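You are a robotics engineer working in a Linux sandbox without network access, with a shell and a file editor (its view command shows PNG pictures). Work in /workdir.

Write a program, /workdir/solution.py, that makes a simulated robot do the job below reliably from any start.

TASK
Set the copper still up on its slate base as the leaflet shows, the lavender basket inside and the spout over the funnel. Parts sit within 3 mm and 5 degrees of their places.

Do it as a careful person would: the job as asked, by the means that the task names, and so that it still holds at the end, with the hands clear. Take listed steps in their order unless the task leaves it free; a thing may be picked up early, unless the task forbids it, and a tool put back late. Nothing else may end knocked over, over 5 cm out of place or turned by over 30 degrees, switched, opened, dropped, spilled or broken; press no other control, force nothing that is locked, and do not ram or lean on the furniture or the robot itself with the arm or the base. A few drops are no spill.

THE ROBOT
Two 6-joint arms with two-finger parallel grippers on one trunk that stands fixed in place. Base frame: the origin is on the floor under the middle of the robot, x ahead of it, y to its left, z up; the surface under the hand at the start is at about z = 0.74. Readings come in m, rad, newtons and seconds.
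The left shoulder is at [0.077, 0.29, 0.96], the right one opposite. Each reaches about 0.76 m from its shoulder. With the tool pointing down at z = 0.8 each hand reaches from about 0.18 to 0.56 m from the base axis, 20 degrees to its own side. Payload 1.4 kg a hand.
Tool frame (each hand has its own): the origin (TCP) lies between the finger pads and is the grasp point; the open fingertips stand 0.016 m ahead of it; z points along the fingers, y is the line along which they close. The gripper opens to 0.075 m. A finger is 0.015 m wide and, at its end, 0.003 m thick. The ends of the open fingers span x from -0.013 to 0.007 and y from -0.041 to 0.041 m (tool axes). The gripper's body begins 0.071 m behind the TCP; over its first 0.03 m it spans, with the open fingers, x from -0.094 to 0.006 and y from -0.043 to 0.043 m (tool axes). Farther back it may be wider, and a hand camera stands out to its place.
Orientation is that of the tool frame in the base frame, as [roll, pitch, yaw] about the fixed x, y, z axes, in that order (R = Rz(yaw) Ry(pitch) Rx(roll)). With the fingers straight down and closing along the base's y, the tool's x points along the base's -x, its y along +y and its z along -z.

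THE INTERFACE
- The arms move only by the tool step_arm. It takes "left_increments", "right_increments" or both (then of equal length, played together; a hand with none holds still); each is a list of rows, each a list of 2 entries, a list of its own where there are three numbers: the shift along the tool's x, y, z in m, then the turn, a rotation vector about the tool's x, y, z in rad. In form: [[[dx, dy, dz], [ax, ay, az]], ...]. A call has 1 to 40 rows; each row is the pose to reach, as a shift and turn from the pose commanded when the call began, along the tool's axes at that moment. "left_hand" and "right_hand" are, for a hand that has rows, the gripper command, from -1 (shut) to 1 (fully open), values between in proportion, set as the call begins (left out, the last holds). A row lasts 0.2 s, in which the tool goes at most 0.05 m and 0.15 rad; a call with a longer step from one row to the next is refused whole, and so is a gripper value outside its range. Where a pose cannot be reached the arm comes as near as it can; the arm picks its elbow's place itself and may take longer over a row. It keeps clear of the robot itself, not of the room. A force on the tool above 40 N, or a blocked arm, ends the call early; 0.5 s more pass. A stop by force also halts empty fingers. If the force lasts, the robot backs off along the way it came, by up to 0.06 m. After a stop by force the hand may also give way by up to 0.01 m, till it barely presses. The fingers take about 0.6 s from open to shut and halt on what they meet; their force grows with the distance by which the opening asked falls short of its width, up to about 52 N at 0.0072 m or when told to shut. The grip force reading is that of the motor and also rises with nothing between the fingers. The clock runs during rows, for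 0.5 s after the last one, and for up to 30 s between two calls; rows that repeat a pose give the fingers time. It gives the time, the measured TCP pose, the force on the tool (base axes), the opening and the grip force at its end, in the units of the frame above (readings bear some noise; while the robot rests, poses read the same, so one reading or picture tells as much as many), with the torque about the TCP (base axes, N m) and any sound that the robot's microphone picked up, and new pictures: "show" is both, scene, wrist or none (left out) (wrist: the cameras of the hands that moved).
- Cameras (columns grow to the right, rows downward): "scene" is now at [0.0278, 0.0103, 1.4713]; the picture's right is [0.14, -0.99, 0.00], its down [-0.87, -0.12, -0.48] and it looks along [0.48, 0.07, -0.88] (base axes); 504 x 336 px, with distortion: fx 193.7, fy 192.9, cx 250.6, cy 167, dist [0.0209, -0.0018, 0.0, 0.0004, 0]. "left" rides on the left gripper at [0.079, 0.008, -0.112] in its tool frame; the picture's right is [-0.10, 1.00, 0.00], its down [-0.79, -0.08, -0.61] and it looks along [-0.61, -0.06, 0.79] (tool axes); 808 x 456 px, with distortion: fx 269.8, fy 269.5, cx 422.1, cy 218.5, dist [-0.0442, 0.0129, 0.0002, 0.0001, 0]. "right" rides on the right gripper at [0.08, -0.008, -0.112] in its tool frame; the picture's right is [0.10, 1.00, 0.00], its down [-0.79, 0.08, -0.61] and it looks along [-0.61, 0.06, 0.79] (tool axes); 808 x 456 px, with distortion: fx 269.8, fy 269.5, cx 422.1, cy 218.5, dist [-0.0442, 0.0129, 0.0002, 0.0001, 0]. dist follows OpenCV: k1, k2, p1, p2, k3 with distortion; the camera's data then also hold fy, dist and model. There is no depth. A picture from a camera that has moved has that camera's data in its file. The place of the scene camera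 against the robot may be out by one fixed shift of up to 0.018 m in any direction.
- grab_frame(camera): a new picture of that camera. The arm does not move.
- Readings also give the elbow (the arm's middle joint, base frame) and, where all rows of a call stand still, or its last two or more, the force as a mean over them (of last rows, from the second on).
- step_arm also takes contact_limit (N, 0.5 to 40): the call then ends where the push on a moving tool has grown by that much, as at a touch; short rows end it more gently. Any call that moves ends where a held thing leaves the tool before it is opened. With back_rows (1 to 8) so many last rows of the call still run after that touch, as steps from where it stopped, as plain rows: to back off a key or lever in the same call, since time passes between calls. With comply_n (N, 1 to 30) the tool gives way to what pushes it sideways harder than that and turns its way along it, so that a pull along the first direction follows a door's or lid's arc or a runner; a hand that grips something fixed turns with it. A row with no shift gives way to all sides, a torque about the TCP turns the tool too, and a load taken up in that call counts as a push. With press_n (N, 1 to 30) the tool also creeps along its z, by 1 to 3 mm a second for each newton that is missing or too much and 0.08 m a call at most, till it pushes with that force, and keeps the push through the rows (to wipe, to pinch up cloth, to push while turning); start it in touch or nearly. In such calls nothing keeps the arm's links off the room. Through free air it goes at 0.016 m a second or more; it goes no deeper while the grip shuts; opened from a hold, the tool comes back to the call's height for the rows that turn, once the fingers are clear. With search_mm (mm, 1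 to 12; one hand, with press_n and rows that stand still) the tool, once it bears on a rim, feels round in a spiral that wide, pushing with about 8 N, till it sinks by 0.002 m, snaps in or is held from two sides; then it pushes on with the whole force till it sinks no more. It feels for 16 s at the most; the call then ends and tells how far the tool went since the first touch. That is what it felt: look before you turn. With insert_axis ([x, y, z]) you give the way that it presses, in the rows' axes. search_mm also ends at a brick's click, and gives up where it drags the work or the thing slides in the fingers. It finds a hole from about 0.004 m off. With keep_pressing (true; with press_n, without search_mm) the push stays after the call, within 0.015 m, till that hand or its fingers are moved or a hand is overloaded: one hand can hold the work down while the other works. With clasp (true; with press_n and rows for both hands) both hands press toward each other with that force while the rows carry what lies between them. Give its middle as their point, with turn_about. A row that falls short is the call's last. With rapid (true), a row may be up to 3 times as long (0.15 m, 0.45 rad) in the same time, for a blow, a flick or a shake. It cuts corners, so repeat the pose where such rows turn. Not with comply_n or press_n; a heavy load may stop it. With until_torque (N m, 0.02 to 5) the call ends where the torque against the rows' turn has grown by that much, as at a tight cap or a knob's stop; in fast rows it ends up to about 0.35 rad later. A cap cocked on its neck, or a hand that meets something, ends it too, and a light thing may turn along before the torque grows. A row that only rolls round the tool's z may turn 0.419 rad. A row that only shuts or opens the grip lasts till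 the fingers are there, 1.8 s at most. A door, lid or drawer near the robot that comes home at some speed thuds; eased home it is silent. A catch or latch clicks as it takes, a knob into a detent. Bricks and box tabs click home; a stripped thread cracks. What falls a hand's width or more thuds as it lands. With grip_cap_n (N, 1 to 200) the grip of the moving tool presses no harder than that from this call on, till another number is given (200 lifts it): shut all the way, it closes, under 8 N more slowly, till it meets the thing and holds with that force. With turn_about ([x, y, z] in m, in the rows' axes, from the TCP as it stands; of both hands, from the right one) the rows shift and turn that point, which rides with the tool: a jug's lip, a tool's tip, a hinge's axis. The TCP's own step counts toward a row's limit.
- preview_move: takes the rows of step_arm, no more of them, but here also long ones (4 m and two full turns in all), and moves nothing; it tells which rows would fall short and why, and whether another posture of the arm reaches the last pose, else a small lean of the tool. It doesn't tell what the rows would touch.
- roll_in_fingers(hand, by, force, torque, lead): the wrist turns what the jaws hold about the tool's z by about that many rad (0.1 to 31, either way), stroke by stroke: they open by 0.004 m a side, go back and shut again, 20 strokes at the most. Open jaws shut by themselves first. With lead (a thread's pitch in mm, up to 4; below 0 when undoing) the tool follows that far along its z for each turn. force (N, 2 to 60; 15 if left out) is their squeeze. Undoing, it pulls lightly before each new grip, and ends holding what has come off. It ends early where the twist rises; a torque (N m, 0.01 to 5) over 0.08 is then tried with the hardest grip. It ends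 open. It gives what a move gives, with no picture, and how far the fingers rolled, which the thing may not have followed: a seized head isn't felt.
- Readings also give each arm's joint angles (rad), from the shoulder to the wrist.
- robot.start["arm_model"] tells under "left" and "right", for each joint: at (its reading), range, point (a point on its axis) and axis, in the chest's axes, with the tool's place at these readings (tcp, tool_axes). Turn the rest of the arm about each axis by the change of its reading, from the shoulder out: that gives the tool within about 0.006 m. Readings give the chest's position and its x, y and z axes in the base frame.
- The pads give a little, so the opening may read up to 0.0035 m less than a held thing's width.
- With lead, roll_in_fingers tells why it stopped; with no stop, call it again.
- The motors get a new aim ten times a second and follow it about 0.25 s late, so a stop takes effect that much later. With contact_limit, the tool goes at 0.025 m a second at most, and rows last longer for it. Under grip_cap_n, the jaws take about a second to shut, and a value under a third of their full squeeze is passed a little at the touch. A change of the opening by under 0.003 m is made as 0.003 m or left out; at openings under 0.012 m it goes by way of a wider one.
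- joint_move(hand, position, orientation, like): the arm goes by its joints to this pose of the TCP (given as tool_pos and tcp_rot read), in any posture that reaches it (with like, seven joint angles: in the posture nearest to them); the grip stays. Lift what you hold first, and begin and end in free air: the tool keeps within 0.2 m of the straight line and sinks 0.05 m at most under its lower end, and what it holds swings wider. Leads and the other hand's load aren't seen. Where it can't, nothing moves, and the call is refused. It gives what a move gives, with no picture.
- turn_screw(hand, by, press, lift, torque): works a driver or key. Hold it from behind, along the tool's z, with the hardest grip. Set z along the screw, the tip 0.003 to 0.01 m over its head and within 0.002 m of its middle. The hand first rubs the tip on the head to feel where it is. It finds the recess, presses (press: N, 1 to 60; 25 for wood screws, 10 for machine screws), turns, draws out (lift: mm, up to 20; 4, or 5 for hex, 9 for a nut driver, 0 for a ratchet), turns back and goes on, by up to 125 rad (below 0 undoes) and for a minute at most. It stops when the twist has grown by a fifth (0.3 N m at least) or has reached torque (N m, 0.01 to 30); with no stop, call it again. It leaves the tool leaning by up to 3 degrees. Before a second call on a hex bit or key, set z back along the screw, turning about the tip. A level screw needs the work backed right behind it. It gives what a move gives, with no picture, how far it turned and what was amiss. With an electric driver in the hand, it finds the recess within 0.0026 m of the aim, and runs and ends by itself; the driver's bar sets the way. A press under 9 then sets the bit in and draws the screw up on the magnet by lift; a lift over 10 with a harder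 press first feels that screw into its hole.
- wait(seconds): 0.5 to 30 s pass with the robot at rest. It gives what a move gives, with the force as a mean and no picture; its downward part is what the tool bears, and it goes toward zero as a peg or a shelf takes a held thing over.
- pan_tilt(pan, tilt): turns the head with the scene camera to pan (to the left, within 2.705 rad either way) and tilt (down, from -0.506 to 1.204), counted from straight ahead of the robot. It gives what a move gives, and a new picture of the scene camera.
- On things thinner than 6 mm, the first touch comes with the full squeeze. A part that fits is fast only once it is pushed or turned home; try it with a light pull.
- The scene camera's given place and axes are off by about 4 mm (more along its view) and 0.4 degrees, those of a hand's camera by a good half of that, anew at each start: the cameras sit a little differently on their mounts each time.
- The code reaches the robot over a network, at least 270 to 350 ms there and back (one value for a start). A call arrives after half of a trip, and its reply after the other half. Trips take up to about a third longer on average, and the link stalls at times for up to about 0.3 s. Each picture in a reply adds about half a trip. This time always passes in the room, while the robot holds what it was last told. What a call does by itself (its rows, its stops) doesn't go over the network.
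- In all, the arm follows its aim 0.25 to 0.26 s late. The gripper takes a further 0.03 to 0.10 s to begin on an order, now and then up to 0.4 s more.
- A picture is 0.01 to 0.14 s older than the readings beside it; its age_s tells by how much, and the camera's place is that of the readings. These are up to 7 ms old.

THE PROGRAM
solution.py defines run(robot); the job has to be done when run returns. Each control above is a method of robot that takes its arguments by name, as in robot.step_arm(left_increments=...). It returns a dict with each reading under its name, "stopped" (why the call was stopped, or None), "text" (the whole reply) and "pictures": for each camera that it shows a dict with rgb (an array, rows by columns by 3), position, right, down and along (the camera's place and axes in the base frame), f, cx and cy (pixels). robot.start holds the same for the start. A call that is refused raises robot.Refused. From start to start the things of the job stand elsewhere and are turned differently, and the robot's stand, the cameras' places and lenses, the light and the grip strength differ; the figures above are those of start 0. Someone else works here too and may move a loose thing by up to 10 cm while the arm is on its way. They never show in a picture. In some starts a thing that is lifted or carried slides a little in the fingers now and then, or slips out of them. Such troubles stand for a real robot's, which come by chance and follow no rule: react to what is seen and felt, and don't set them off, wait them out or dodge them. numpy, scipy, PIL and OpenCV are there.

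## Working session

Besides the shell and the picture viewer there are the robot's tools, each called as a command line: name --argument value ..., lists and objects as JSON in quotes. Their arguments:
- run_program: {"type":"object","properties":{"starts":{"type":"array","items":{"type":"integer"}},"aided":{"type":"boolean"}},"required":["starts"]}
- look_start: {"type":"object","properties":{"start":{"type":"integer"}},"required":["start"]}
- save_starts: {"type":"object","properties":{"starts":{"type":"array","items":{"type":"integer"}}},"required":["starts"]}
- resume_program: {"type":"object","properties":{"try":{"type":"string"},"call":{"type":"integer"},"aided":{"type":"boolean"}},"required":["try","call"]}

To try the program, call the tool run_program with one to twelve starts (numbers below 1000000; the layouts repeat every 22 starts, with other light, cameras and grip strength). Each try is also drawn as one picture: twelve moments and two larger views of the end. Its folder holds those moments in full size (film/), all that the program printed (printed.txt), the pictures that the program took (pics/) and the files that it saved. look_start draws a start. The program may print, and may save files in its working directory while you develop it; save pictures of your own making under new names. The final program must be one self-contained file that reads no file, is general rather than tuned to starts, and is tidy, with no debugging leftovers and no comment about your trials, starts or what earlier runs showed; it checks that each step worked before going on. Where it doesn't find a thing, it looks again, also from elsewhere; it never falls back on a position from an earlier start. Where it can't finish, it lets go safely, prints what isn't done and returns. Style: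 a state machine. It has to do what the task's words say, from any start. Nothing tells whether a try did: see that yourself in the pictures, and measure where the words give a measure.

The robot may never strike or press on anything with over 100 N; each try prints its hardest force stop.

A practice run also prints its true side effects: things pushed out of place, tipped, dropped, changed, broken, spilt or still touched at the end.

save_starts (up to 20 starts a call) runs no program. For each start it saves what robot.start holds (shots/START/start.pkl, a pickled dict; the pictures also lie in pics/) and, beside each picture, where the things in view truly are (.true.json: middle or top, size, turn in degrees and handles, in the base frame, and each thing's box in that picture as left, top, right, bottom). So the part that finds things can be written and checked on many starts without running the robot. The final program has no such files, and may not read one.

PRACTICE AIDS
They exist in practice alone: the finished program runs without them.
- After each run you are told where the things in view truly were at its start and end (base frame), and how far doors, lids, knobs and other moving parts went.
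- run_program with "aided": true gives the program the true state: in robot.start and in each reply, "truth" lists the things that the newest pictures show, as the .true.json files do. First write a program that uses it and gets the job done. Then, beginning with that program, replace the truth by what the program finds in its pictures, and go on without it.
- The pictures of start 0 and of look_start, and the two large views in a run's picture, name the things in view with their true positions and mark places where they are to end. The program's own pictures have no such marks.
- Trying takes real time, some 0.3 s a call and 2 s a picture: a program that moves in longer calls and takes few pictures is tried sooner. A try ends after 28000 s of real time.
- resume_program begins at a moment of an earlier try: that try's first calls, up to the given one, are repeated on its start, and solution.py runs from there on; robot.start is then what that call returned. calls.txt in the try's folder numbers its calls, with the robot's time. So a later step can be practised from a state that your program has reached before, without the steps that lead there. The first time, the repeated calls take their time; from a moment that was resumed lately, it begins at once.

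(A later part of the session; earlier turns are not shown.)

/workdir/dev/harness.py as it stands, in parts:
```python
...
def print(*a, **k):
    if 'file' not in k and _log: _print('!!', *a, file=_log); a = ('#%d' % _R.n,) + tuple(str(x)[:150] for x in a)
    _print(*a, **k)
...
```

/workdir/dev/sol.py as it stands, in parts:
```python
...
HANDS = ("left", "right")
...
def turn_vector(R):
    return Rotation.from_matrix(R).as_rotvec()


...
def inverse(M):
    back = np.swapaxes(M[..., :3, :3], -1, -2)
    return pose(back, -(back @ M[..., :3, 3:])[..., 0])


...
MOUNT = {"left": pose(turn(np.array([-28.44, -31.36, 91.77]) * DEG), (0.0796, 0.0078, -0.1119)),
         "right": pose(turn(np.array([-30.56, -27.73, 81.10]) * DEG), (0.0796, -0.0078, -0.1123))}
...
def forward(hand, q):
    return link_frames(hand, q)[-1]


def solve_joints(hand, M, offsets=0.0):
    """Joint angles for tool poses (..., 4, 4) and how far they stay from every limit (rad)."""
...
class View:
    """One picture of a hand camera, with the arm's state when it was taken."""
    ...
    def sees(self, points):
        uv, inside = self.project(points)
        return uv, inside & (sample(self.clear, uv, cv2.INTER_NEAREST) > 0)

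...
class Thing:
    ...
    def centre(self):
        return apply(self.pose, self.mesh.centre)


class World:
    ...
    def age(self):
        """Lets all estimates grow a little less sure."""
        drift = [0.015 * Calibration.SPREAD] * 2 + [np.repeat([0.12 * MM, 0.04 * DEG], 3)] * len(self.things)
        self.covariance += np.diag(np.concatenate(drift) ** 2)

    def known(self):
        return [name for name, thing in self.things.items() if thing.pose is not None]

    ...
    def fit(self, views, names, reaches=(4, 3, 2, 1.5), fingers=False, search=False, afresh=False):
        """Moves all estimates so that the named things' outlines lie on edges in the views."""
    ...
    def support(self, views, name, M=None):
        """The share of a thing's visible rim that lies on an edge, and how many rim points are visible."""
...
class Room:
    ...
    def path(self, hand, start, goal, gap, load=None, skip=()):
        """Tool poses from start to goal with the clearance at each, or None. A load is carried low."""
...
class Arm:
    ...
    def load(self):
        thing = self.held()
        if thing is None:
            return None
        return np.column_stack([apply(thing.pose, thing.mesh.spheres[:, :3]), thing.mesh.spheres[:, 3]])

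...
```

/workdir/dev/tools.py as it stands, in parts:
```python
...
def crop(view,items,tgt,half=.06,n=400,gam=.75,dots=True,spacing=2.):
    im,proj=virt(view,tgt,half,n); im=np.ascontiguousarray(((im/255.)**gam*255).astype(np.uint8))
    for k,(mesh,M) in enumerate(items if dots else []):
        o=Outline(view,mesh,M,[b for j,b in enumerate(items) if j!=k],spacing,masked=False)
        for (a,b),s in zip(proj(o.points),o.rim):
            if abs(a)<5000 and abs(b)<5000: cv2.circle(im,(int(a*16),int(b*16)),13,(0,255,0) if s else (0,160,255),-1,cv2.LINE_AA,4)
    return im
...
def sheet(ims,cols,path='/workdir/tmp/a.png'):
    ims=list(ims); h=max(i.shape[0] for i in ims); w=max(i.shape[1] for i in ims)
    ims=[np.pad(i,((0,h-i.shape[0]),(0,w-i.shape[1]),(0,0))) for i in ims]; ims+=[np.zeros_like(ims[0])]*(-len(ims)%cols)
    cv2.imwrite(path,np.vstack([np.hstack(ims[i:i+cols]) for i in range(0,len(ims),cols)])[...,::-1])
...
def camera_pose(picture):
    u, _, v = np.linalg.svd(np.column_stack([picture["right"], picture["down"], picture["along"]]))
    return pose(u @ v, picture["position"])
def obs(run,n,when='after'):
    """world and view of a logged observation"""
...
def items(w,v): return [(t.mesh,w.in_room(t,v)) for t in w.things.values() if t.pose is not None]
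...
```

```bash
cd /workdir; cat > tmp/t.py <<'E'
from tools import *
C=pickle.load(open('/workdir/runs/012_start2/calls.pkl','rb'))
for c in C:
    if c['h']=='right' and 96<c['n']<131:
        A,B=forward('right',c['cmd'][-1]),forward('right',c['q'])
        m=solve_joints('right',forward('right',c['cmd']))[1]
        D=inverse(B)@A
        print(c['n'], 'q',c['q'].round(2), 'minmargin %.2f'%m.min(), 'pos',B[:3,3].round(3),'cmd-meas',((A-B)[:3,3]*1e3).round(1),'tool',(D[:3,3]*1e3).round(1),(turn_vector(D[:3,:3])*1e3).round(0))
E
./py tmp/t.py; sed -n 97,112p runs/012_start2/calls.txt
```

```text
97 q [ 0.01  1.01  0.81  1.47 -0.18  1.12] minmargin 0.06 pos [ 0.5  -0.23  0.87] cmd-meas [-0.7  1.  -3.3] tool [0.4 0.  3.5] [7. 4. 3.]
98 q [ 0.03  1.04  1.02  1.25 -0.19  1.14] minmargin 0.13 pos [ 0.49 -0.22  0.81] cmd-meas [ 0.3  1.7 -0.4] tool [1.3 1.  0.7] [-1.  3. -1.]
99 q [ 0.04  1.07  1.1   1.13 -0.19  1.14] minmargin 0.32 pos [ 0.49 -0.21  0.77] cmd-meas [-0.9  1.6 -2.8] tool [1.2 0.1 3.2] [7. 2. 1.]
100 q [ 0.04  1.07  1.1   1.12 -0.18  1.14] minmargin 0.41 pos [ 0.49 -0.21  0.77] cmd-meas [-0.7  1.3 -2.3] tool [0.9 0.1 2.6] [7. 5. 0.]
101 q [ 0.04  1.02  1.07  1.19 -0.19  1.15] minmargin 0.33 pos [ 0.49 -0.21  0.8 ] cmd-meas [2.  0.4 3.9] tool [ 0.4  1.7 -4. ] [-6. -2. -2.]
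102 q [ 0.78  1.01  1.05  1.13 -0.21  1.68] minmargin 0.30 pos [0.35 0.09 0.81] cmd-meas [ 0.1  1.8 -0.8] tool [1.2 1.2 1. ] [-0.  3.  1.]
103 q [ 0.78  1.02  1.07  1.11 -0.22  1.68] minmargin 0.38 pos [0.35 0.09 0.8 ] cmd-meas [-0.3  1.4 -2. ] tool [0.8 0.8 2.2] [ 4.  3. -5.]
104 q [ 0.78  1.03  1.06  1.12 -0.22  1.68] minmargin 0.39 pos [0.35 0.09 0.8 ] cmd-meas [ 0.5  1.9 -0.2] tool [1.1 1.6 0.4] [-3.  5. -3.]
105 q [ 0.78  1.05  1.07  1.09 -0.22  1.68] minmargin 0.38 pos [0.35 0.09 0.79] cmd-meas [-0.7  0.6 -4. ] tool [0.  0.2 4.1] [2. 6. 1.]
106 q [ 0.78  1.04  1.07  1.08 -0.22  1.68] minmargin 0.38 pos [0.35 0.09 0.79] cmd-meas [-0.2  0.2 -0.2] tool [ 0.2 -0.   0.3] [ 2.  0. -0.]
107 q [ 0.78  1.04  1.08  1.08 -0.22  1.68] minmargin 0.38 pos [0.35 0.09 0.79] cmd-meas [0.3 0.8 0.5] tool [ 0.5  0.7 -0.5] [ 2.  0. -0.]
108 q [ 0.74  0.96  0.82  1.44 -0.22  1.63] minmargin 0.09 pos [0.36 0.08 0.89] cmd-meas [ 2.  -0.2  5.4] tool [-0.2  1.  -5.7] [-8.  1. -2.]
109 q [-0.12 -0.13  1.82  1.53 -0.02 -0.04] minmargin -0.05 pos [ 0.23 -0.32  1.02] cmd-meas [ 0.2 -2.1 14. ] tool [  0.7  -1.7 -14. ] [-2.  7. -1.]
123 q [ 0.27  0.01  2.08  0.78 -0.02  0.08] minmargin 0.12 pos [ 0.33 -0.22  0.91] cmd-meas [-1.1 -0.9 11.3] tool [ -1.8  -0.2 -11.2] [ 3.  2. -6.]
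124 q [ 0.27  0.19  2.15  0.51 -0.01  0.07] minmargin 0.78 pos [ 0.36 -0.21  0.85] cmd-meas [-2.3 -1.8 10.8] tool [ -0.5  -0.9 -11.1] [ 1. 11. -6.]
125 q [ 0.27  0.31  2.16  0.38 -0.01  0.07] minmargin 0.92 pos [ 0.37 -0.21  0.81] cmd-meas [-0.7 -1.4 11.9] tool [ -2.4  -0.9 -11.7] [-5.  5. -3.]
126 q [ 0.26  0.3   2.15  0.39 -0.02  0.07] minmargin 0.92 pos [ 0.38 -0.21  0.82] cmd-meas [-0.3 -1.1 13.9] tool [ -3.6  -0.5 -13.5] [-1. -0. -1.]
127 q [ 0.26  0.3   2.15  0.39 -0.02  0.07] minmargin 0.93 pos [ 0.38 -0.21  0.82] cmd-meas [-0.2 -1.2 14.1] tool [ -3.7  -0.6 -13.7] [ 2. -1.  1.]
128 q [ 0.27  0.33  2.17  0.34 -0.02  0.07] minmargin 0.90 pos [ 0.38 -0.21  0.81] cmd-meas [-1.9 -0.9 10.9] tool [ -1.3  -0.1 -11. ] [0. 7. 1.]
129 q [ 0.27  0.33  2.17  0.34 -0.02  0.07] minmargin 0.90 pos [ 0.38 -0.21  0.81] cmd-meas [-1.8 -0.9 10.8] tool [ -1.4  -0.1 -10.9] [0. 7. 1.]
130 q [ 0.27  0.23  2.19  0.41 -0.02  0.07] minmargin 0.89 pos [ 0.37 -0.21  0.83] cmd-meas [-0.9 -0.6 14.7] tool [ -3.5   0.1 -14.3] [1. 1. 1.]
97 287.2 s step_arm
98 289.9 s step_arm
99 292.5 s step_arm
100 294.3 s step_arm
101 296.1 s step_arm
102 302.1 s step_arm
103 304.2 s step_arm
104 305.5 s step_arm
105 307.1 s step_arm
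106 308.2 s step_arm
107 309.6 s step_arm
108 312.5 s step_arm
109 318.5 s step_arm
110 322.8 s step_arm
111 325.7 s step_arm
112 328.6 s step_arm
```

```bash
cd /workdir; nproc; free -g | head -2; ls runs/012_start1 runs/012_start1/pics | head -40; cat runs/012_start1/pics/*003*.json | head -c 900; ./lg 012_start1 | cut -c1-1500
```

```text
2
               total        used        free      shared  buff/cache   available
Mem:               3           0           3           0           0           3
runs/012_start1:
calls.pkl
calls.txt
clutter.npy
end.pkl
film
film.png
log.txt
obs0021.pkl
obs0022.pkl
obs0023.pkl
obs0024.pkl
obs0025.pkl
obs0027.pkl
obs0028.pkl
obs0029.pkl
obs0030.pkl
obs0031.pkl
obs0032.pkl
pics
printed.txt
solution.py
state0032_recover.pkl

runs/012_start1/pics:
000_left.json
000_left.png
000_right.json
000_right.png
000_scene.json
000_scene.png
004_left.json
004_left.png
005_left.json
005_left.png
007_left.json
007_left.png
008_left.json
008_left.png
010_left.json
SURVEY burner #0 t=0 ; TAKE_STOCK burner #20 t=69 ; #21  ['thermometer']; #22  ['thermometer']; #23  ['thermometer']; #24  ['thermometer']; #25  ['thermometer']; #27  ['thermometer']; #28  ['thermometer']; #29 burne 0.99/79 d0.1 ['thermometer']; #30 burne 0.98/51 d0.1 ['thermometer']; #31 burne 0.83/42 d0.3|funne 0.11/19 d0.3|block 0.59/34 d0.4 ['thermometer']; #32 burne 0.97/32 d0.1 ['thermometer']; !! burner: the thermometer is nowhere to be seen; cat: 'runs/012_start1/pics/*003*.json': No such file or directory
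```

```bash
cd /workdir; ls runs/012_start1/pics | grep png | tr '\n' ' '; cat runs/012_start1/pics/004_left.json; cat >> dev/tools.py <<'E'
def run_dir(run): return glob.glob(f'/workdir/runs/{run}*')[0] if not os.path.isdir(f'/workdir/runs/{run}') else f'/workdir/runs/{run}'
def run_views(run,w,count=16):
    """the survey views of a run, from its pics folder"""
    V=[]
    for f in sorted(glob.glob(run_dir(run)+'/pics/*.png')):
        h=f[:-4].split('_')[-1]
        if h in HANDS and not os.path.basename(f).startswith('000'):
            pic=json.load(open(f[:-4]+'.json')); pic['rgb']=cv2.imread(f)[...,::-1].copy()
            V.append(View(w.arms[h],pic,solve_joints(h,camera_pose(pic)@inverse(MOUNT[h]))[0],0.0749))
            if len(V)==count: break
    return V
E
cat > tmp/t.py <<'E'
from tools import *
ims=[]
for n in (21,22,23,24,25,27,28,29):
    w,v=obs('012_start1',n); t=v.o['truth'].get('thermometer'); 
    if t: print(n,t['centre'],t['yaw'],t['tilt'])
    ims.append(crop(v,items(w,v),(0.458,-0.261,0.75),0.09,330))
sheet(ims,4)
E
./py tmp/t.py
```

```text
000_left.png 000_right.png 000_scene.png 004_left.png 005_left.png 007_left.png 008_left.png 010_left.png 011_left.png 013_left.png 014_left.png 017_right.png 018_right.png 020_right.png 021_right.png 023_right.png 024_right.png 026_right.png 027_right.png 030_right.png 032_right.png 034_right.png 035_right.png 037_right.png 040_left.png 041_left.png 043_left.png 044_left.png 045_left.png 047_left.png {"position": [0.1693, 0.4492, 1.1131], "right": [0.0007, 1.0, 0.0045], "down": [0.7881, -0.0033, 0.6156], "along": [0.6156, 0.0031, -0.7881], "f": 269.8, "cx": 422.1, "cy": 218.5, "fy": 269.5, "dist": [-0.0442, 0.0129, 0.0002, 0.0001, 0], "model": "radial", "age_s": 0.041}21 [0.458, -0.261, 0.749] 79.0 96
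22 [0.458, -0.261, 0.749] 79.0 96
23 [0.458, -0.261, 0.749] 79.0 96
24 [0.458, -0.261, 0.749] 79.0 96
25 [0.458, -0.261, 0.749] 79.0 96
27 [0.458, -0.261, 0.749] 79.0 96
28 [0.458, -0.261, 0.749] 79.0 96
29 [0.458, -0.261, 0.749] 79.0 96
```

View /workdir/tmp/a.png

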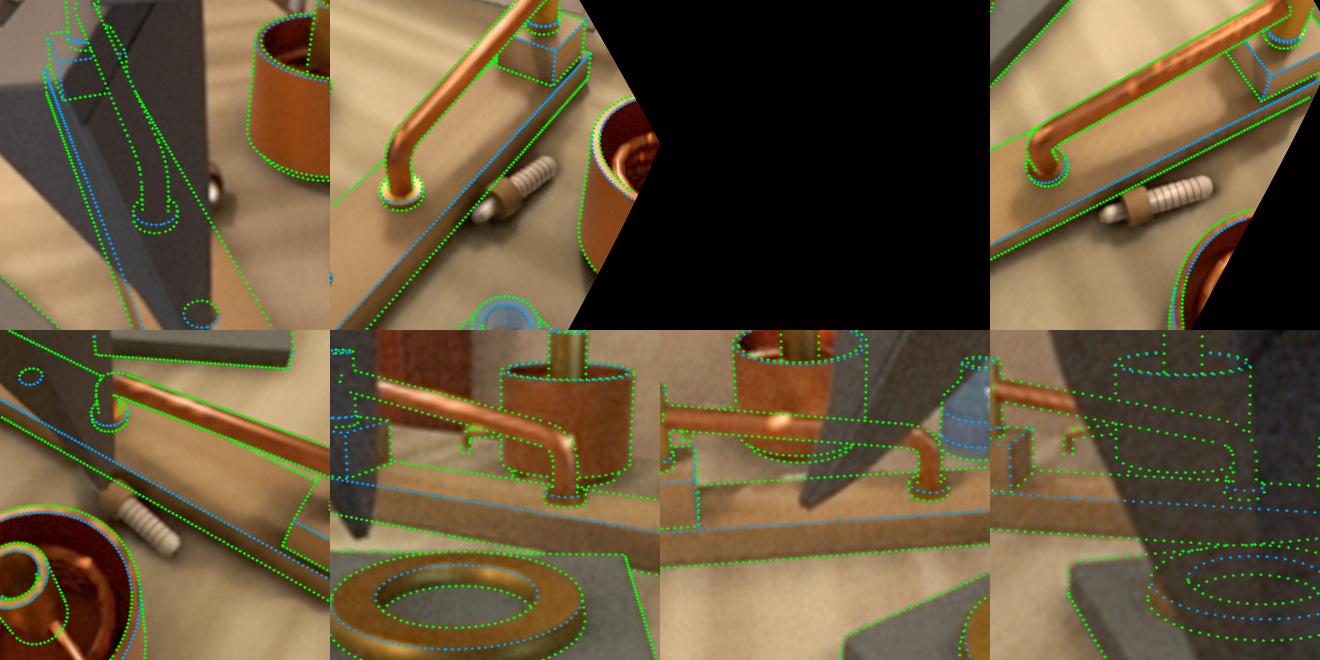

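```bash
cd /workdir; cat src/20_mesh.py; ./lg 012_start3 83 92; cat runs/012_start3/printed.txt | head
```

```text
# ---------------------------------------------------------------- meshes

def lathe(*profile, sides=48, at=np.eye(4)):
    """A turned solid. Rows are r, z in mm, anticlockwise, and the stuff from there on."""
    rz = np.array([row[:2] for row in profile], float) * MM
    a = np.arange(sides) * 2 * np.pi / sides
    grid = np.stack([rz[:, :1] * np.cos(a), rz[:, :1] * np.sin(a), rz[:, 1:] + 0 * a], -1)
    stuffs = []
    for row in profile[:-1]:
        stuffs.append(row[2] if len(row) > 2 else stuffs[-1])
    return apply(at, grid), stuffs


def loft(rings, stuff, at=np.eye(4)):
    """A solid through rings of points (mm), closed at both ends."""
    rings = np.array(rings, float) * MM
    ends = [np.broadcast_to(ring.mean(0), (1,) + ring.shape) for ring in (rings[0], rings[-1])]
    return apply(at, np.concatenate([ends[0], rings, ends[1]])), [stuff] * (len(rings) + 1)


def box(low, high, stuff, at=np.eye(4)):
    corners = ((low[0], low[1]), (high[0], low[1]), (high[0], high[1]), (low[0], high[1]))
    return loft([[(x, y, z) for x, y in corners] for z in (low[2], high[2])], stuff, at)


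def bent_tube(start, corner, end, bend, radius, stuff, sides=20):
    """A tube in the x-z plane with one rounded corner; all in mm."""
    start, corner, end = (np.array([x, 0, z], float) for x, z in (start, corner, end))
    a, b = corner + bend * unit(start - corner), corner + bend * unit(end - corner)
    t = np.linspace(0, 1, 5)[:, None]
    path = np.vstack([start, (1 - t) ** 2 * a + 2 * t * (1 - t) * corner + t * t * b, end])
    step = unit(np.diff(path, axis=0))
    across = np.cross(Y, unit(np.vstack([step[:1], step[:-1] + step[1:], step[-1:]])))
    angle = np.arange(sides)[:, None] * 2 * np.pi / sides
    return loft(path[:, None] + radius * (across[:, None] * np.cos(angle) + Y * np.sin(angle)), stuff)


class Field:
    """Tells the distance from any points to the nearest of a fixed set."""

    def __init__(self, points, cell, border):
        self.points, self.cell, self.low = np.float32(points), cell, np.float32(points.min(0) - border)
        index = np.full(np.ceil((points.max(0) + border - self.low) / cell).astype(int) + 1, -1, np.int32)
        index[tuple(np.round((points - self.low) / cell).astype(int).T)] = np.arange(len(points))
        self.nearest = index[tuple(ndimage.distance_transform_edt(index < 0, return_distances=False, return_indices=True))]

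    def __call__(self, points):
        at = np.clip(((points - self.low) / self.cell + 0.5).astype(int), 0, np.array(self.nearest.shape) - 1)
        return np.linalg.norm(points - self.points[self.nearest[at[..., 0], at[..., 1], at[..., 2]]], axis=-1)


class Mesh:
    """Quads and their edges: gives the outline seen from a point, and what a ray meets."""

    def __init__(self, *pieces):
        quads, edges, faces, stuffs, turned = [], [], [], [], []
        for grid, bands in pieces:
            rows, sides = grid.shape[:2]
            beside = np.roll(grid, -1, 1)
            ids = len(stuffs) + np.arange((rows - 1) * sides).reshape(rows - 1, sides)
            quads.append(np.stack([grid[:-1], beside[:-1], beside[1:], grid[1:]], 2))
            stuffs += [stuff for stuff in bands for _ in range(sides)]
            turned += [sides > 8 and np.ptp(np.linalg.norm(grid[..., :2], axis=2), axis=1).max() < 1e-6] * ids.size
            edges += [np.stack([grid[1:-1], beside[1:-1]], 2), np.stack([grid[:-1], grid[1:]], 2)]
            faces += [np.stack([ids[:-1], ids[1:]], -1), np.stack([np.roll(ids, 1, 1), ids], -1)]
            if np.allclose(grid[0], grid[-1]):
                edges.append(np.stack([grid[0], beside[0]], 1))
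                faces.append(np.stack([ids[-1], ids[0]], -1))
        self.quads = np.concatenate([a.reshape(-1, 4, 3) for a in quads])
        self.edges = np.concatenate([a.reshape(-1, 2, 3) for a in edges])
        self.faces = np.concatenate([a.reshape(-1, 2) for a in faces])
        self.stuff, self.round = np.array(stuffs), np.array(turned)
        cross = np.cross(self.quads[:, 2] - self.quads[:, 0], self.quads[:, 3] - self.quads[:, 1])
        self.area, self.normal = np.linalg.norm(cross, axis=1) / 2, unit(cross * 1e6)
        self.middle = self.quads.mean(1)
        a, b = self.faces.T
        self.crease = ((self.normal[a] * self.normal[b]).sum(1) < 0.6) | (self.stuff[a] != self.stuff[b])
        self.crease &= (self.stuff[a] != "inside") | (self.stuff[b] != "inside")
        self.corners = np.unique(self.quads.reshape(-1, 3).round(5), axis=0)
        self.centre = (self.corners.min(0) + self.corners.max(0)) / 2
        self.radius = np.linalg.norm(self.corners - self.centre, axis=1).max()
        self.mass_centre = self.area @ self.middle / self.area.sum()

    def surface(self, spacing):
        """Points all over the faces, about so far apart."""
        sides = np.linalg.norm(self.quads - np.roll(self.quads, -1, 1), axis=2)
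        counts = np.ceil(np.maximum(sides[:, :2], sides[:, 2:]) / spacing).astype(int) + 1
        points = []
        for m, n in np.unique(counts, axis=0):
            a, b, c, d = self.quads[(counts == (m, n)).all(1)].transpose(1, 0, 2)
            u, v = np.linspace(0, 1, m)[:, None, None, None], np.linspace(0, 1, n)[:, None, None]
            points.append(((a + u * (b - a)) * (1 - v) + (d + u * (c - d)) * v).reshape(-1, 3))
        points = np.concatenate(points)
        return points[np.unique(np.round(points / spacing), axis=0, return_index=True)[1]]

    def distance(self):
        return Field(self.surface(1.4 * MM), 2 * MM, 24 * MM)

    def spheres(self):
        """A rough cover of the faces: rows of x, y, z and radius."""
        points = self.surface(max(np.sqrt(self.area.sum() / 110), 7 * MM))
        return np.column_stack([points, np.full(len(points), 2 * MM)])

    def tops(self, M, xy):
        """Seen from above at the pose M: the height at each place (nan beside the mesh), and the stuff there."""
        eye, points = M[:3, 3] + 20 * Z, np.column_stack([xy, np.full(len(xy), M[2, 3])])
        share, face = self.cast(apply(inverse(M), eye), apply(inverse(M), points))
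        return np.where(np.isfinite(share), eye[2] - 20 * share, np.nan), self.stuff[face]

    def cast(self, eye, points):
        """For rays from eye through points: share of the way at which a face is met, and that face."""
        share, face = np.full(len(points), np.inf), np.zeros(len(points), int)
        way, to_centre = points - eye, self.centre - eye
        near = np.flatnonzero(to_centre @ to_centre - (unit(way) @ to_centre) ** 2 < self.radius ** 2)
        if not len(near):
            return share, face
        height = ((self.middle - eye) * self.normal).sum(1)
        front = np.flatnonzero(height < 0)
        quads = self.quads[front] - eye
        sides = np.cross(quads, np.roll(quads, -1, 1)).astype(np.float32)
        rays = way[near].astype(np.float32)
        within = rays @ sides[:, 0].T <= 0
        for k in (1, 2, 3):
            within &= rays @ sides[:, k].T <= 0
        i, j = np.nonzero(within)
        i, j = near[i], front[j]
        t = height[j] / np.minimum((way[i] * self.normal[j]).sum(1), -1e-12)
        order = np.argsort(-t)
        share[i[order]], face[i[order]] = t[order], j[order]
        return share, face

    def outline(self, eye, spacing):
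        """Visible points on rims and creases, a given angle apart: points, outward normals,
        whether each is a rim, and the face that it bounds."""
        a, b = (((eye - self.middle) * self.normal).sum(1) > 0)[self.faces.T]
        chosen = np.flatnonzero((a != b) | (a & self.crease))
        ends = self.edges[chosen]
        ray = ends.mean(1) - eye
        distance = np.linalg.norm(ray, axis=1)
        normal = np.cross(ends[:, 1] - ends[:, 0], ray) / distance[:, None] ** 2
        span = np.linalg.norm(normal, axis=1)
        run = np.cumsum(span)
        at = np.arange(spacing / 2, run[-1], spacing)
        k = np.searchsorted(run, at)
        points = ends[k, 1] + ((run[k] - at) / span[k])[:, None] * (ends[k, 0] - ends[k, 1])
        edge, normal = chosen[k], unit(normal[k])
        face = np.where(a[edge], self.faces[edge, 0], self.faces[edge, 1])
        normal *= np.where(((points - self.middle[face]) * normal).sum(1) < 0, -1, 1)[:, None]
        seen = self.cast(eye, points + 0.2 * MM * normal)[0] > 1 - 1.2 * MM / distance[k]
        return points[seen], normal[seen], (a != b)[edge[seen]], face[seen]


   #83 l rows 7 lag(mrad) [ 2  9 -3  0 -3  0] F [0 0 1] gap 32.0
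      miss [-1.3  0.  -0.5] 0.1deg
   OBS #83 baske 0.95/121 d0.0 play [-0.7 -0.  -0.1 -0.3  0.4  0.1] missing [] 0.5s
GRASP basket #83 t=246 real 307 
   #84 l rows 5 lag(mrad) [ 0  8 -2  1 -3 -1] F [1 0 1] gap 32.0
      miss [-0.2  0.6 -0.1] 0.1deg
   #85 l rows 1 lag(mrad) [ 1  7 -1 -2  1  0] F [1 0 1] gap 12.6
LIFT basket #85 t=250 real 311 
   #86 l rows 5 lag(mrad) [ -1  -6 -14  11   0   0] F [-3 -2 -1] gap 12.6
      miss [-0.2  0.8 -0.8] 0.2deg
CARRY basket #86 t=252 real 314 
   #87 l rows 15 lag(mrad) [0 0 0 0 0 0] F [0 0 0] gap 0.0
!! basket: the left arm was stopped: stopped in row 9 (left hand): the held thing left the tool; the commanded pose is now the measured one
RECOVER basket #87 t=255 real 318 
   #88 l rows 1 lag(mrad) [0 0 0 0 0 0] F [1 0 0] gap 0.0
   #89 l rows 1 lag(mrad) [-1  0  0  0  0 -1] F [ 0  1 -1] gap 32.0
PLAN basket #89 t=258 real 320 
   #90 l rows 29 lag(mrad) [ 3 -5  6 -6  5  2] F [2 1 0] gap 32.0
   OBS #90  play [ 0.3  0.1 -0.1 -0.2  0.2  0.2] missing ['basket'] 0.5s
   #91 l rows 12 lag(mrad) [ 7  1 -2  6  8  2] F [2 0 1] gap 32.0
   OBS #91  play [ 0.2  0.1  0.4 -0.5  0.4  0.5] missing ['basket'] 0.6s
   #92 l rows 9 lag(mrad) [  1  12 -10   5  -1   2] F [-5 -3  0] gap 32.0
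   OBS #92  play [-0.1  0.1 -0.3 -1.   0.4  0.4] missing ['basket'] 0.6s
#22 burner: things are not as they were
#40 burner: it does not sit in its place
#87 basket: the left arm was stopped: stopped in row 9 (left hand): the held thing left the tool; the commanded pose is now the measured one
#102 basket: the basket is nowhere to be seen
#117 basket: the basket is nowhere to be seen
#132 basket: the basket is nowhere to be seen
#147 basket: the basket is nowhere to be seen
#162 basket: the basket is nowhere to be seen
#177 basket: the basket is nowhere to be seen
#192 basket: the basket is nowhere to be seen
```

```bash
cd /workdir; cat > tmp/t.py <<'E'
from tools import *
ims=[]
for n in range(90,103):
    try: w,v=obs('012_start3',n)
    except FileNotFoundError: continue
    t=v.o['truth'].get('basket'); print(n,v.hand,v.eye,t and t['centre'], v.sees(np.array([[0.344,0.713,0.765]]))[1])
    if t: ims.append(v.rgb)
ims.append(cv2.resize(cv2.imread(sorted(glob.glob('/workdir/runs/012_start3/pics/*scene.png'))[-1])[...,::-1],(684,456)))
sheet(ims[-4:],2)
E
./py tmp/t.py
```

```text
90 left [0.4  0.37 1.  ] [0.344, 0.713, 0.767] [False]
91 left [0.19 0.39 0.92] [0.344, 0.713, 0.767] [False]
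92 left [0.37 0.48 0.9 ] [0.344, 0.713, 0.767] [False]
94 right [ 0.24 -0.33  0.97] [0.344, 0.713, 0.767] [False]
95 right [ 0.49 -0.39  0.99] [0.344, 0.713, 0.767] [False]
96 right [ 0.19 -0.04  0.95] [0.344, 0.713, 0.767] [False]
97 right [ 0.52 -0.13  1.02] [0.344, 0.713, 0.767] [False]
99 left [0.17 0.2  1.01] [0.344, 0.713, 0.767] [False]
100 left [0.53 0.27 1.02] [0.344, 0.713, 0.767] [False]
101 left [0.21 0.56 0.91] [0.344, 0.713, 0.767] [False]
102 left [0.51 0.51 1.03] [0.344, 0.713, 0.767] [False]
```

View /workdir/tmp/a.png

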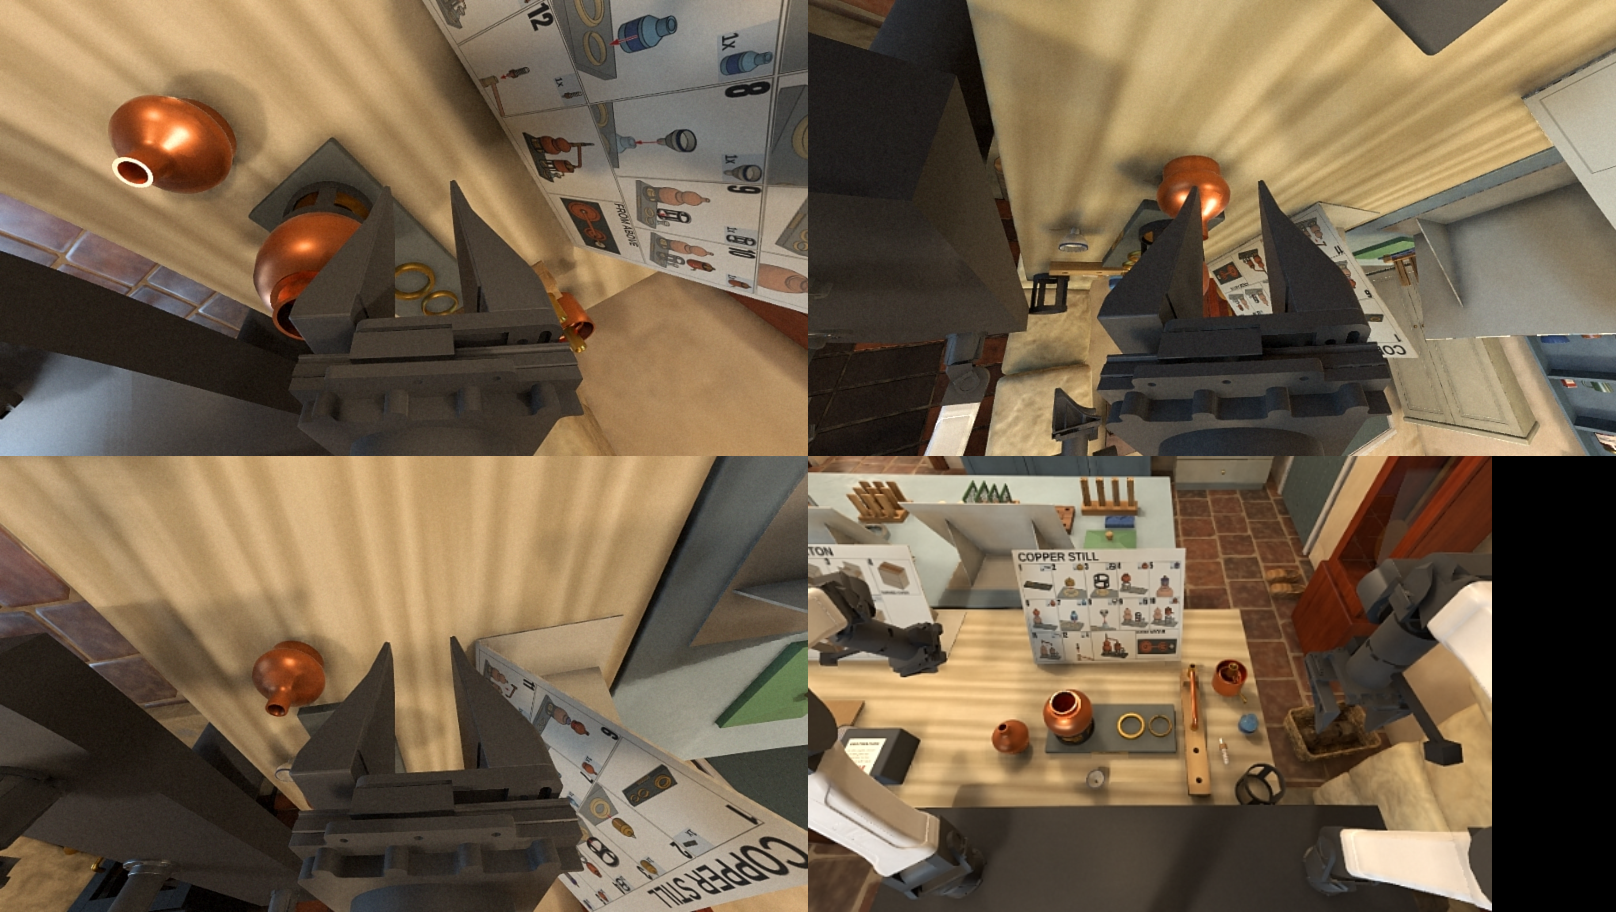

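```bash
cd /workdir; cat dev/ed.py; sed -n 278,328p src/40_vision.py; cat dev/replay.py; ./py dev/replay.py 012_start3 40; ./lg 012_start3 36 41
```

```text
def sub(p,*pairs):
    p=p if '/' in p else __import__('glob').glob('/workdir/src/'+p+'*')[0]
    s=open(p).read()
    for a,b in zip(pairs[::2],pairs[1::2]):
        assert s.count(a)==1,(p,a,s.count(a)); s=s.replace(a,b)
    open(p,'w').write(s)
def between(p,a,b,new):
    """replaces from the start of a up to (not including) b"""
    p=p if '/' in p else __import__('glob').glob('/workdir/src/'+p+'*')[0]
    s=open(p).read(); assert s.count(a)==1,(a,s.count(a)); i=s.index(a); j=s.index(b,i+1) if b else len(s)
    open(p,'w').write(s[:i]+new+s[j:])
                near = 1 / (1 + (view.distance_to_edge(uv, outline.normal) / blur) ** 2)
                score += near @ np.where(outline.rim, 1, 0.6) / (len(stacked) / 2)
            best = tries[np.argsort(-score)[:max(5, len(tries) // 40)]]
            if blur < 1.2:
                return root @ ways @ best[0]
            blur *= 0.75
            tries = np.vstack([best, np.repeat(best, 24, 0)])
            tries[len(best):] += random.normal(0, 1, tries[len(best):].shape) * np.minimum(0.7, 0.8 * blur / pixels)

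    def fit(self, views, names, reaches=(4, 3, 2, 1.5), fingers=False, search=False, afresh=False):
        """Moves all estimates so that the named things' outlines lie on edges in the views."""
        count = len(self.covariance)
        size = count + 6 * len(views)
        prior = np.zeros((size, size))
        prior[:count, :count] = np.linalg.inv(self.covariance)
        prior[count:, count:] = np.diag(np.tile(Calibration.PLAY ** -2, len(views)))
        moved = np.zeros(size)
        if afresh:
            moved[count:] = np.concatenate([view.play for view in views])
            for hand, arm in self.arms.items():
                moved[self.arm_slot[hand]] = arm.values - arm.USUAL
        if search:
            step = np.r_[self.search(views, names), np.zeros(size - count)]
            moved += step
            self.advance(step, views)
        for reach in reaches:
            normal, pull = prior.copy(), -prior @ moved
            for k, view in enumerate(views):
                view.update()
                tool, camera = self.motions(view, slice(count + 6 * k, count + 6 * k + 6), size)
                seen = [self.relative_motion(view, name, tool, camera, reach) for name in names]
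                if fingers:
                    seen += [(outline, tool - camera) for outline in finger_outlines(view)]
                for outline, motion in filter(None, seen):
                    if len(outline) < 8:
                        continue
                    offset, weight = outline.match(view, reach)
                    weight *= min(1, self.FREE_POINTS / (weight.sum() + 1e-9)) / max(self.EDGE_NOISE, reach / 6) ** 2
                    weighted = outline.wrench.T * weight
                    normal += motion.T @ (weighted @ outline.wrench) @ motion
                    pull += motion.T @ (weighted @ offset)
            step = np.linalg.solve(normal, pull)
            moved += step
            self.advance(step, views)
        self.covariance = np.linalg.inv(normal)[:count, :count]

    def relative_motion(self, view, name, tool, camera, reach):
        """A thing's outline in a view, and how it moves against the camera with each unknown."""
        thing = self.things[name]
        if thing.pose is None or thing.holder not in (None, view.hand):
            return None
from tools import *
np.set_printoptions(precision=1,suppress=True,linewidth=250)
class A:
    def __init__(s,w,v): s.w,s.v,s.hand,s.calibration=w,v,v.hand,w.arms[v.hand]
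    def view(s): return s.v
    def held(s): return next((t for t in s.w.things.values() if t.holder==s.hand),None)
def replay(run,n):
    w,v=obs(run,n,'before'); j=Job.__new__(Job); j.world,j.things,j.missing,j.arms=w,w.things,{},{}; j.agenda=[(v.o['name'],0)]
    a=A(w,v); t=a.held()
    if t: w.arms[a.hand].payload=((6,MASS[t.name],apply(t.pose,t.mesh.mass_centre)),); v.update()
    t0=time.time(); j.observe(a); dt=time.time()-t0; w.tools[v.hand]=v.tool
    k=v.o['name']; s=''
    if 'base' in v.o['truth'] and k in v.o['truth'] and w.things[k].pose is not None:
        T=rel_truth(v.o['truth'])[k]; M=inverse(w.things['base'].pose)@w.in_room(w.things[k]); per=90 if 'stand' in k else 360
        s='err %s'%(apply(M,MESHES[k].centre)*1e3-T[0])+('' if k in ROUND else ' yaw %.1f'%((heading(M[:3,0])/DEG-(45 if 'stand' in k else 0)-T[1]+per/2)%per-per/2))
    print(n,k,'%.2f/%d'%w.support([v],k) if w.things[k].pose is not None else '',s,list(j.missing) or '','%.1fs'%dt)
    return w,v
if __name__=='__main__':
    for n in sys.argv[2:]: replay(sys.argv[1],int(n))
40 burner 0.82/78 err [-3.  -0.7  2.9]  0.4s
   #36 l rows 2 lag(mrad) [-4  3  2 -8 -1 -5] F [0 0 1] gap 48.6
      miss [-0.   0.3  0.5] 0.2deg
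   #37 l rows 4 lag(mrad) [ -1   6   6 -13  -1  -4] F [1 0 3] gap 48.6
      miss [-0.2 -0.8  1.5] 0.1deg
RELEASE burner #37 t=138 real 183 
   #38 l rows 1 lag(mrad) [-1  1  0 -1  0 -1] F [-4  2  0] gap 48.6
   #39 l rows 1 lag(mrad) [ 0  1 -2  0  0 -1] F [ 1  0 -1] gap 67.7
   #40 l rows 11 lag(mrad) [  1 -11   5  -2  -1   1] F [ 0  1 -2] gap 67.7
      miss [ 1.  -0.8  0.1] 0.1deg
   OBS #40 burne 0.82/78 d3.1 play [ 0.1  0.2  0.2 -0.1 -0.4 -0.1] missing [] 0.8s
CHECK burner #40 t=144 real 190 
   SITS [-1.2 -0.7  2.9] tilt 4.2 yaw 90.0
!! burner: it does not sit in its place
RECOVER burner #40 t=144 real 190 
   #41 l rows 1 lag(mrad) [ 0 -2  2 -1  2  1] F [-2  2  0] gap 67.7
```

```bash
cd /workdir; cat > tmp/t.py <<'E'
from tools import *
w,v=obs('012_start3',40,'before'); name='burner'
c=w.things[name].centre(); ims=[crop(v,items(w,v),c,.05,400,dots=False),crop(v,items(w,v),c,.05,400)]
w.age(); w.fit([v],[n for n in w.known() if n!=name],fingers=True,search=True)
print(w.support([v],name)); ims.append(crop(v,items(w,v),c,.05,400))
w.fit([v],[name],search=True); print(w.support([v],name),(w.things[name].centre()-c)*1e3); ims.append(crop(v,items(w,v),c,.05,400))
w,v=obs('012_start3',40); ims.append(crop(v,items(w,v),c,.05,400)); ims.append(cv2.resize(v.rgb,(400,226)))
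sheet(ims,3)
E
./py tmp/t.py
```

```text
(np.float64(0.7012987012987013), np.int64(77))
(np.float64(0.6363636363636364), np.int64(77)) [ 0.05  0.32 -0.14]
```

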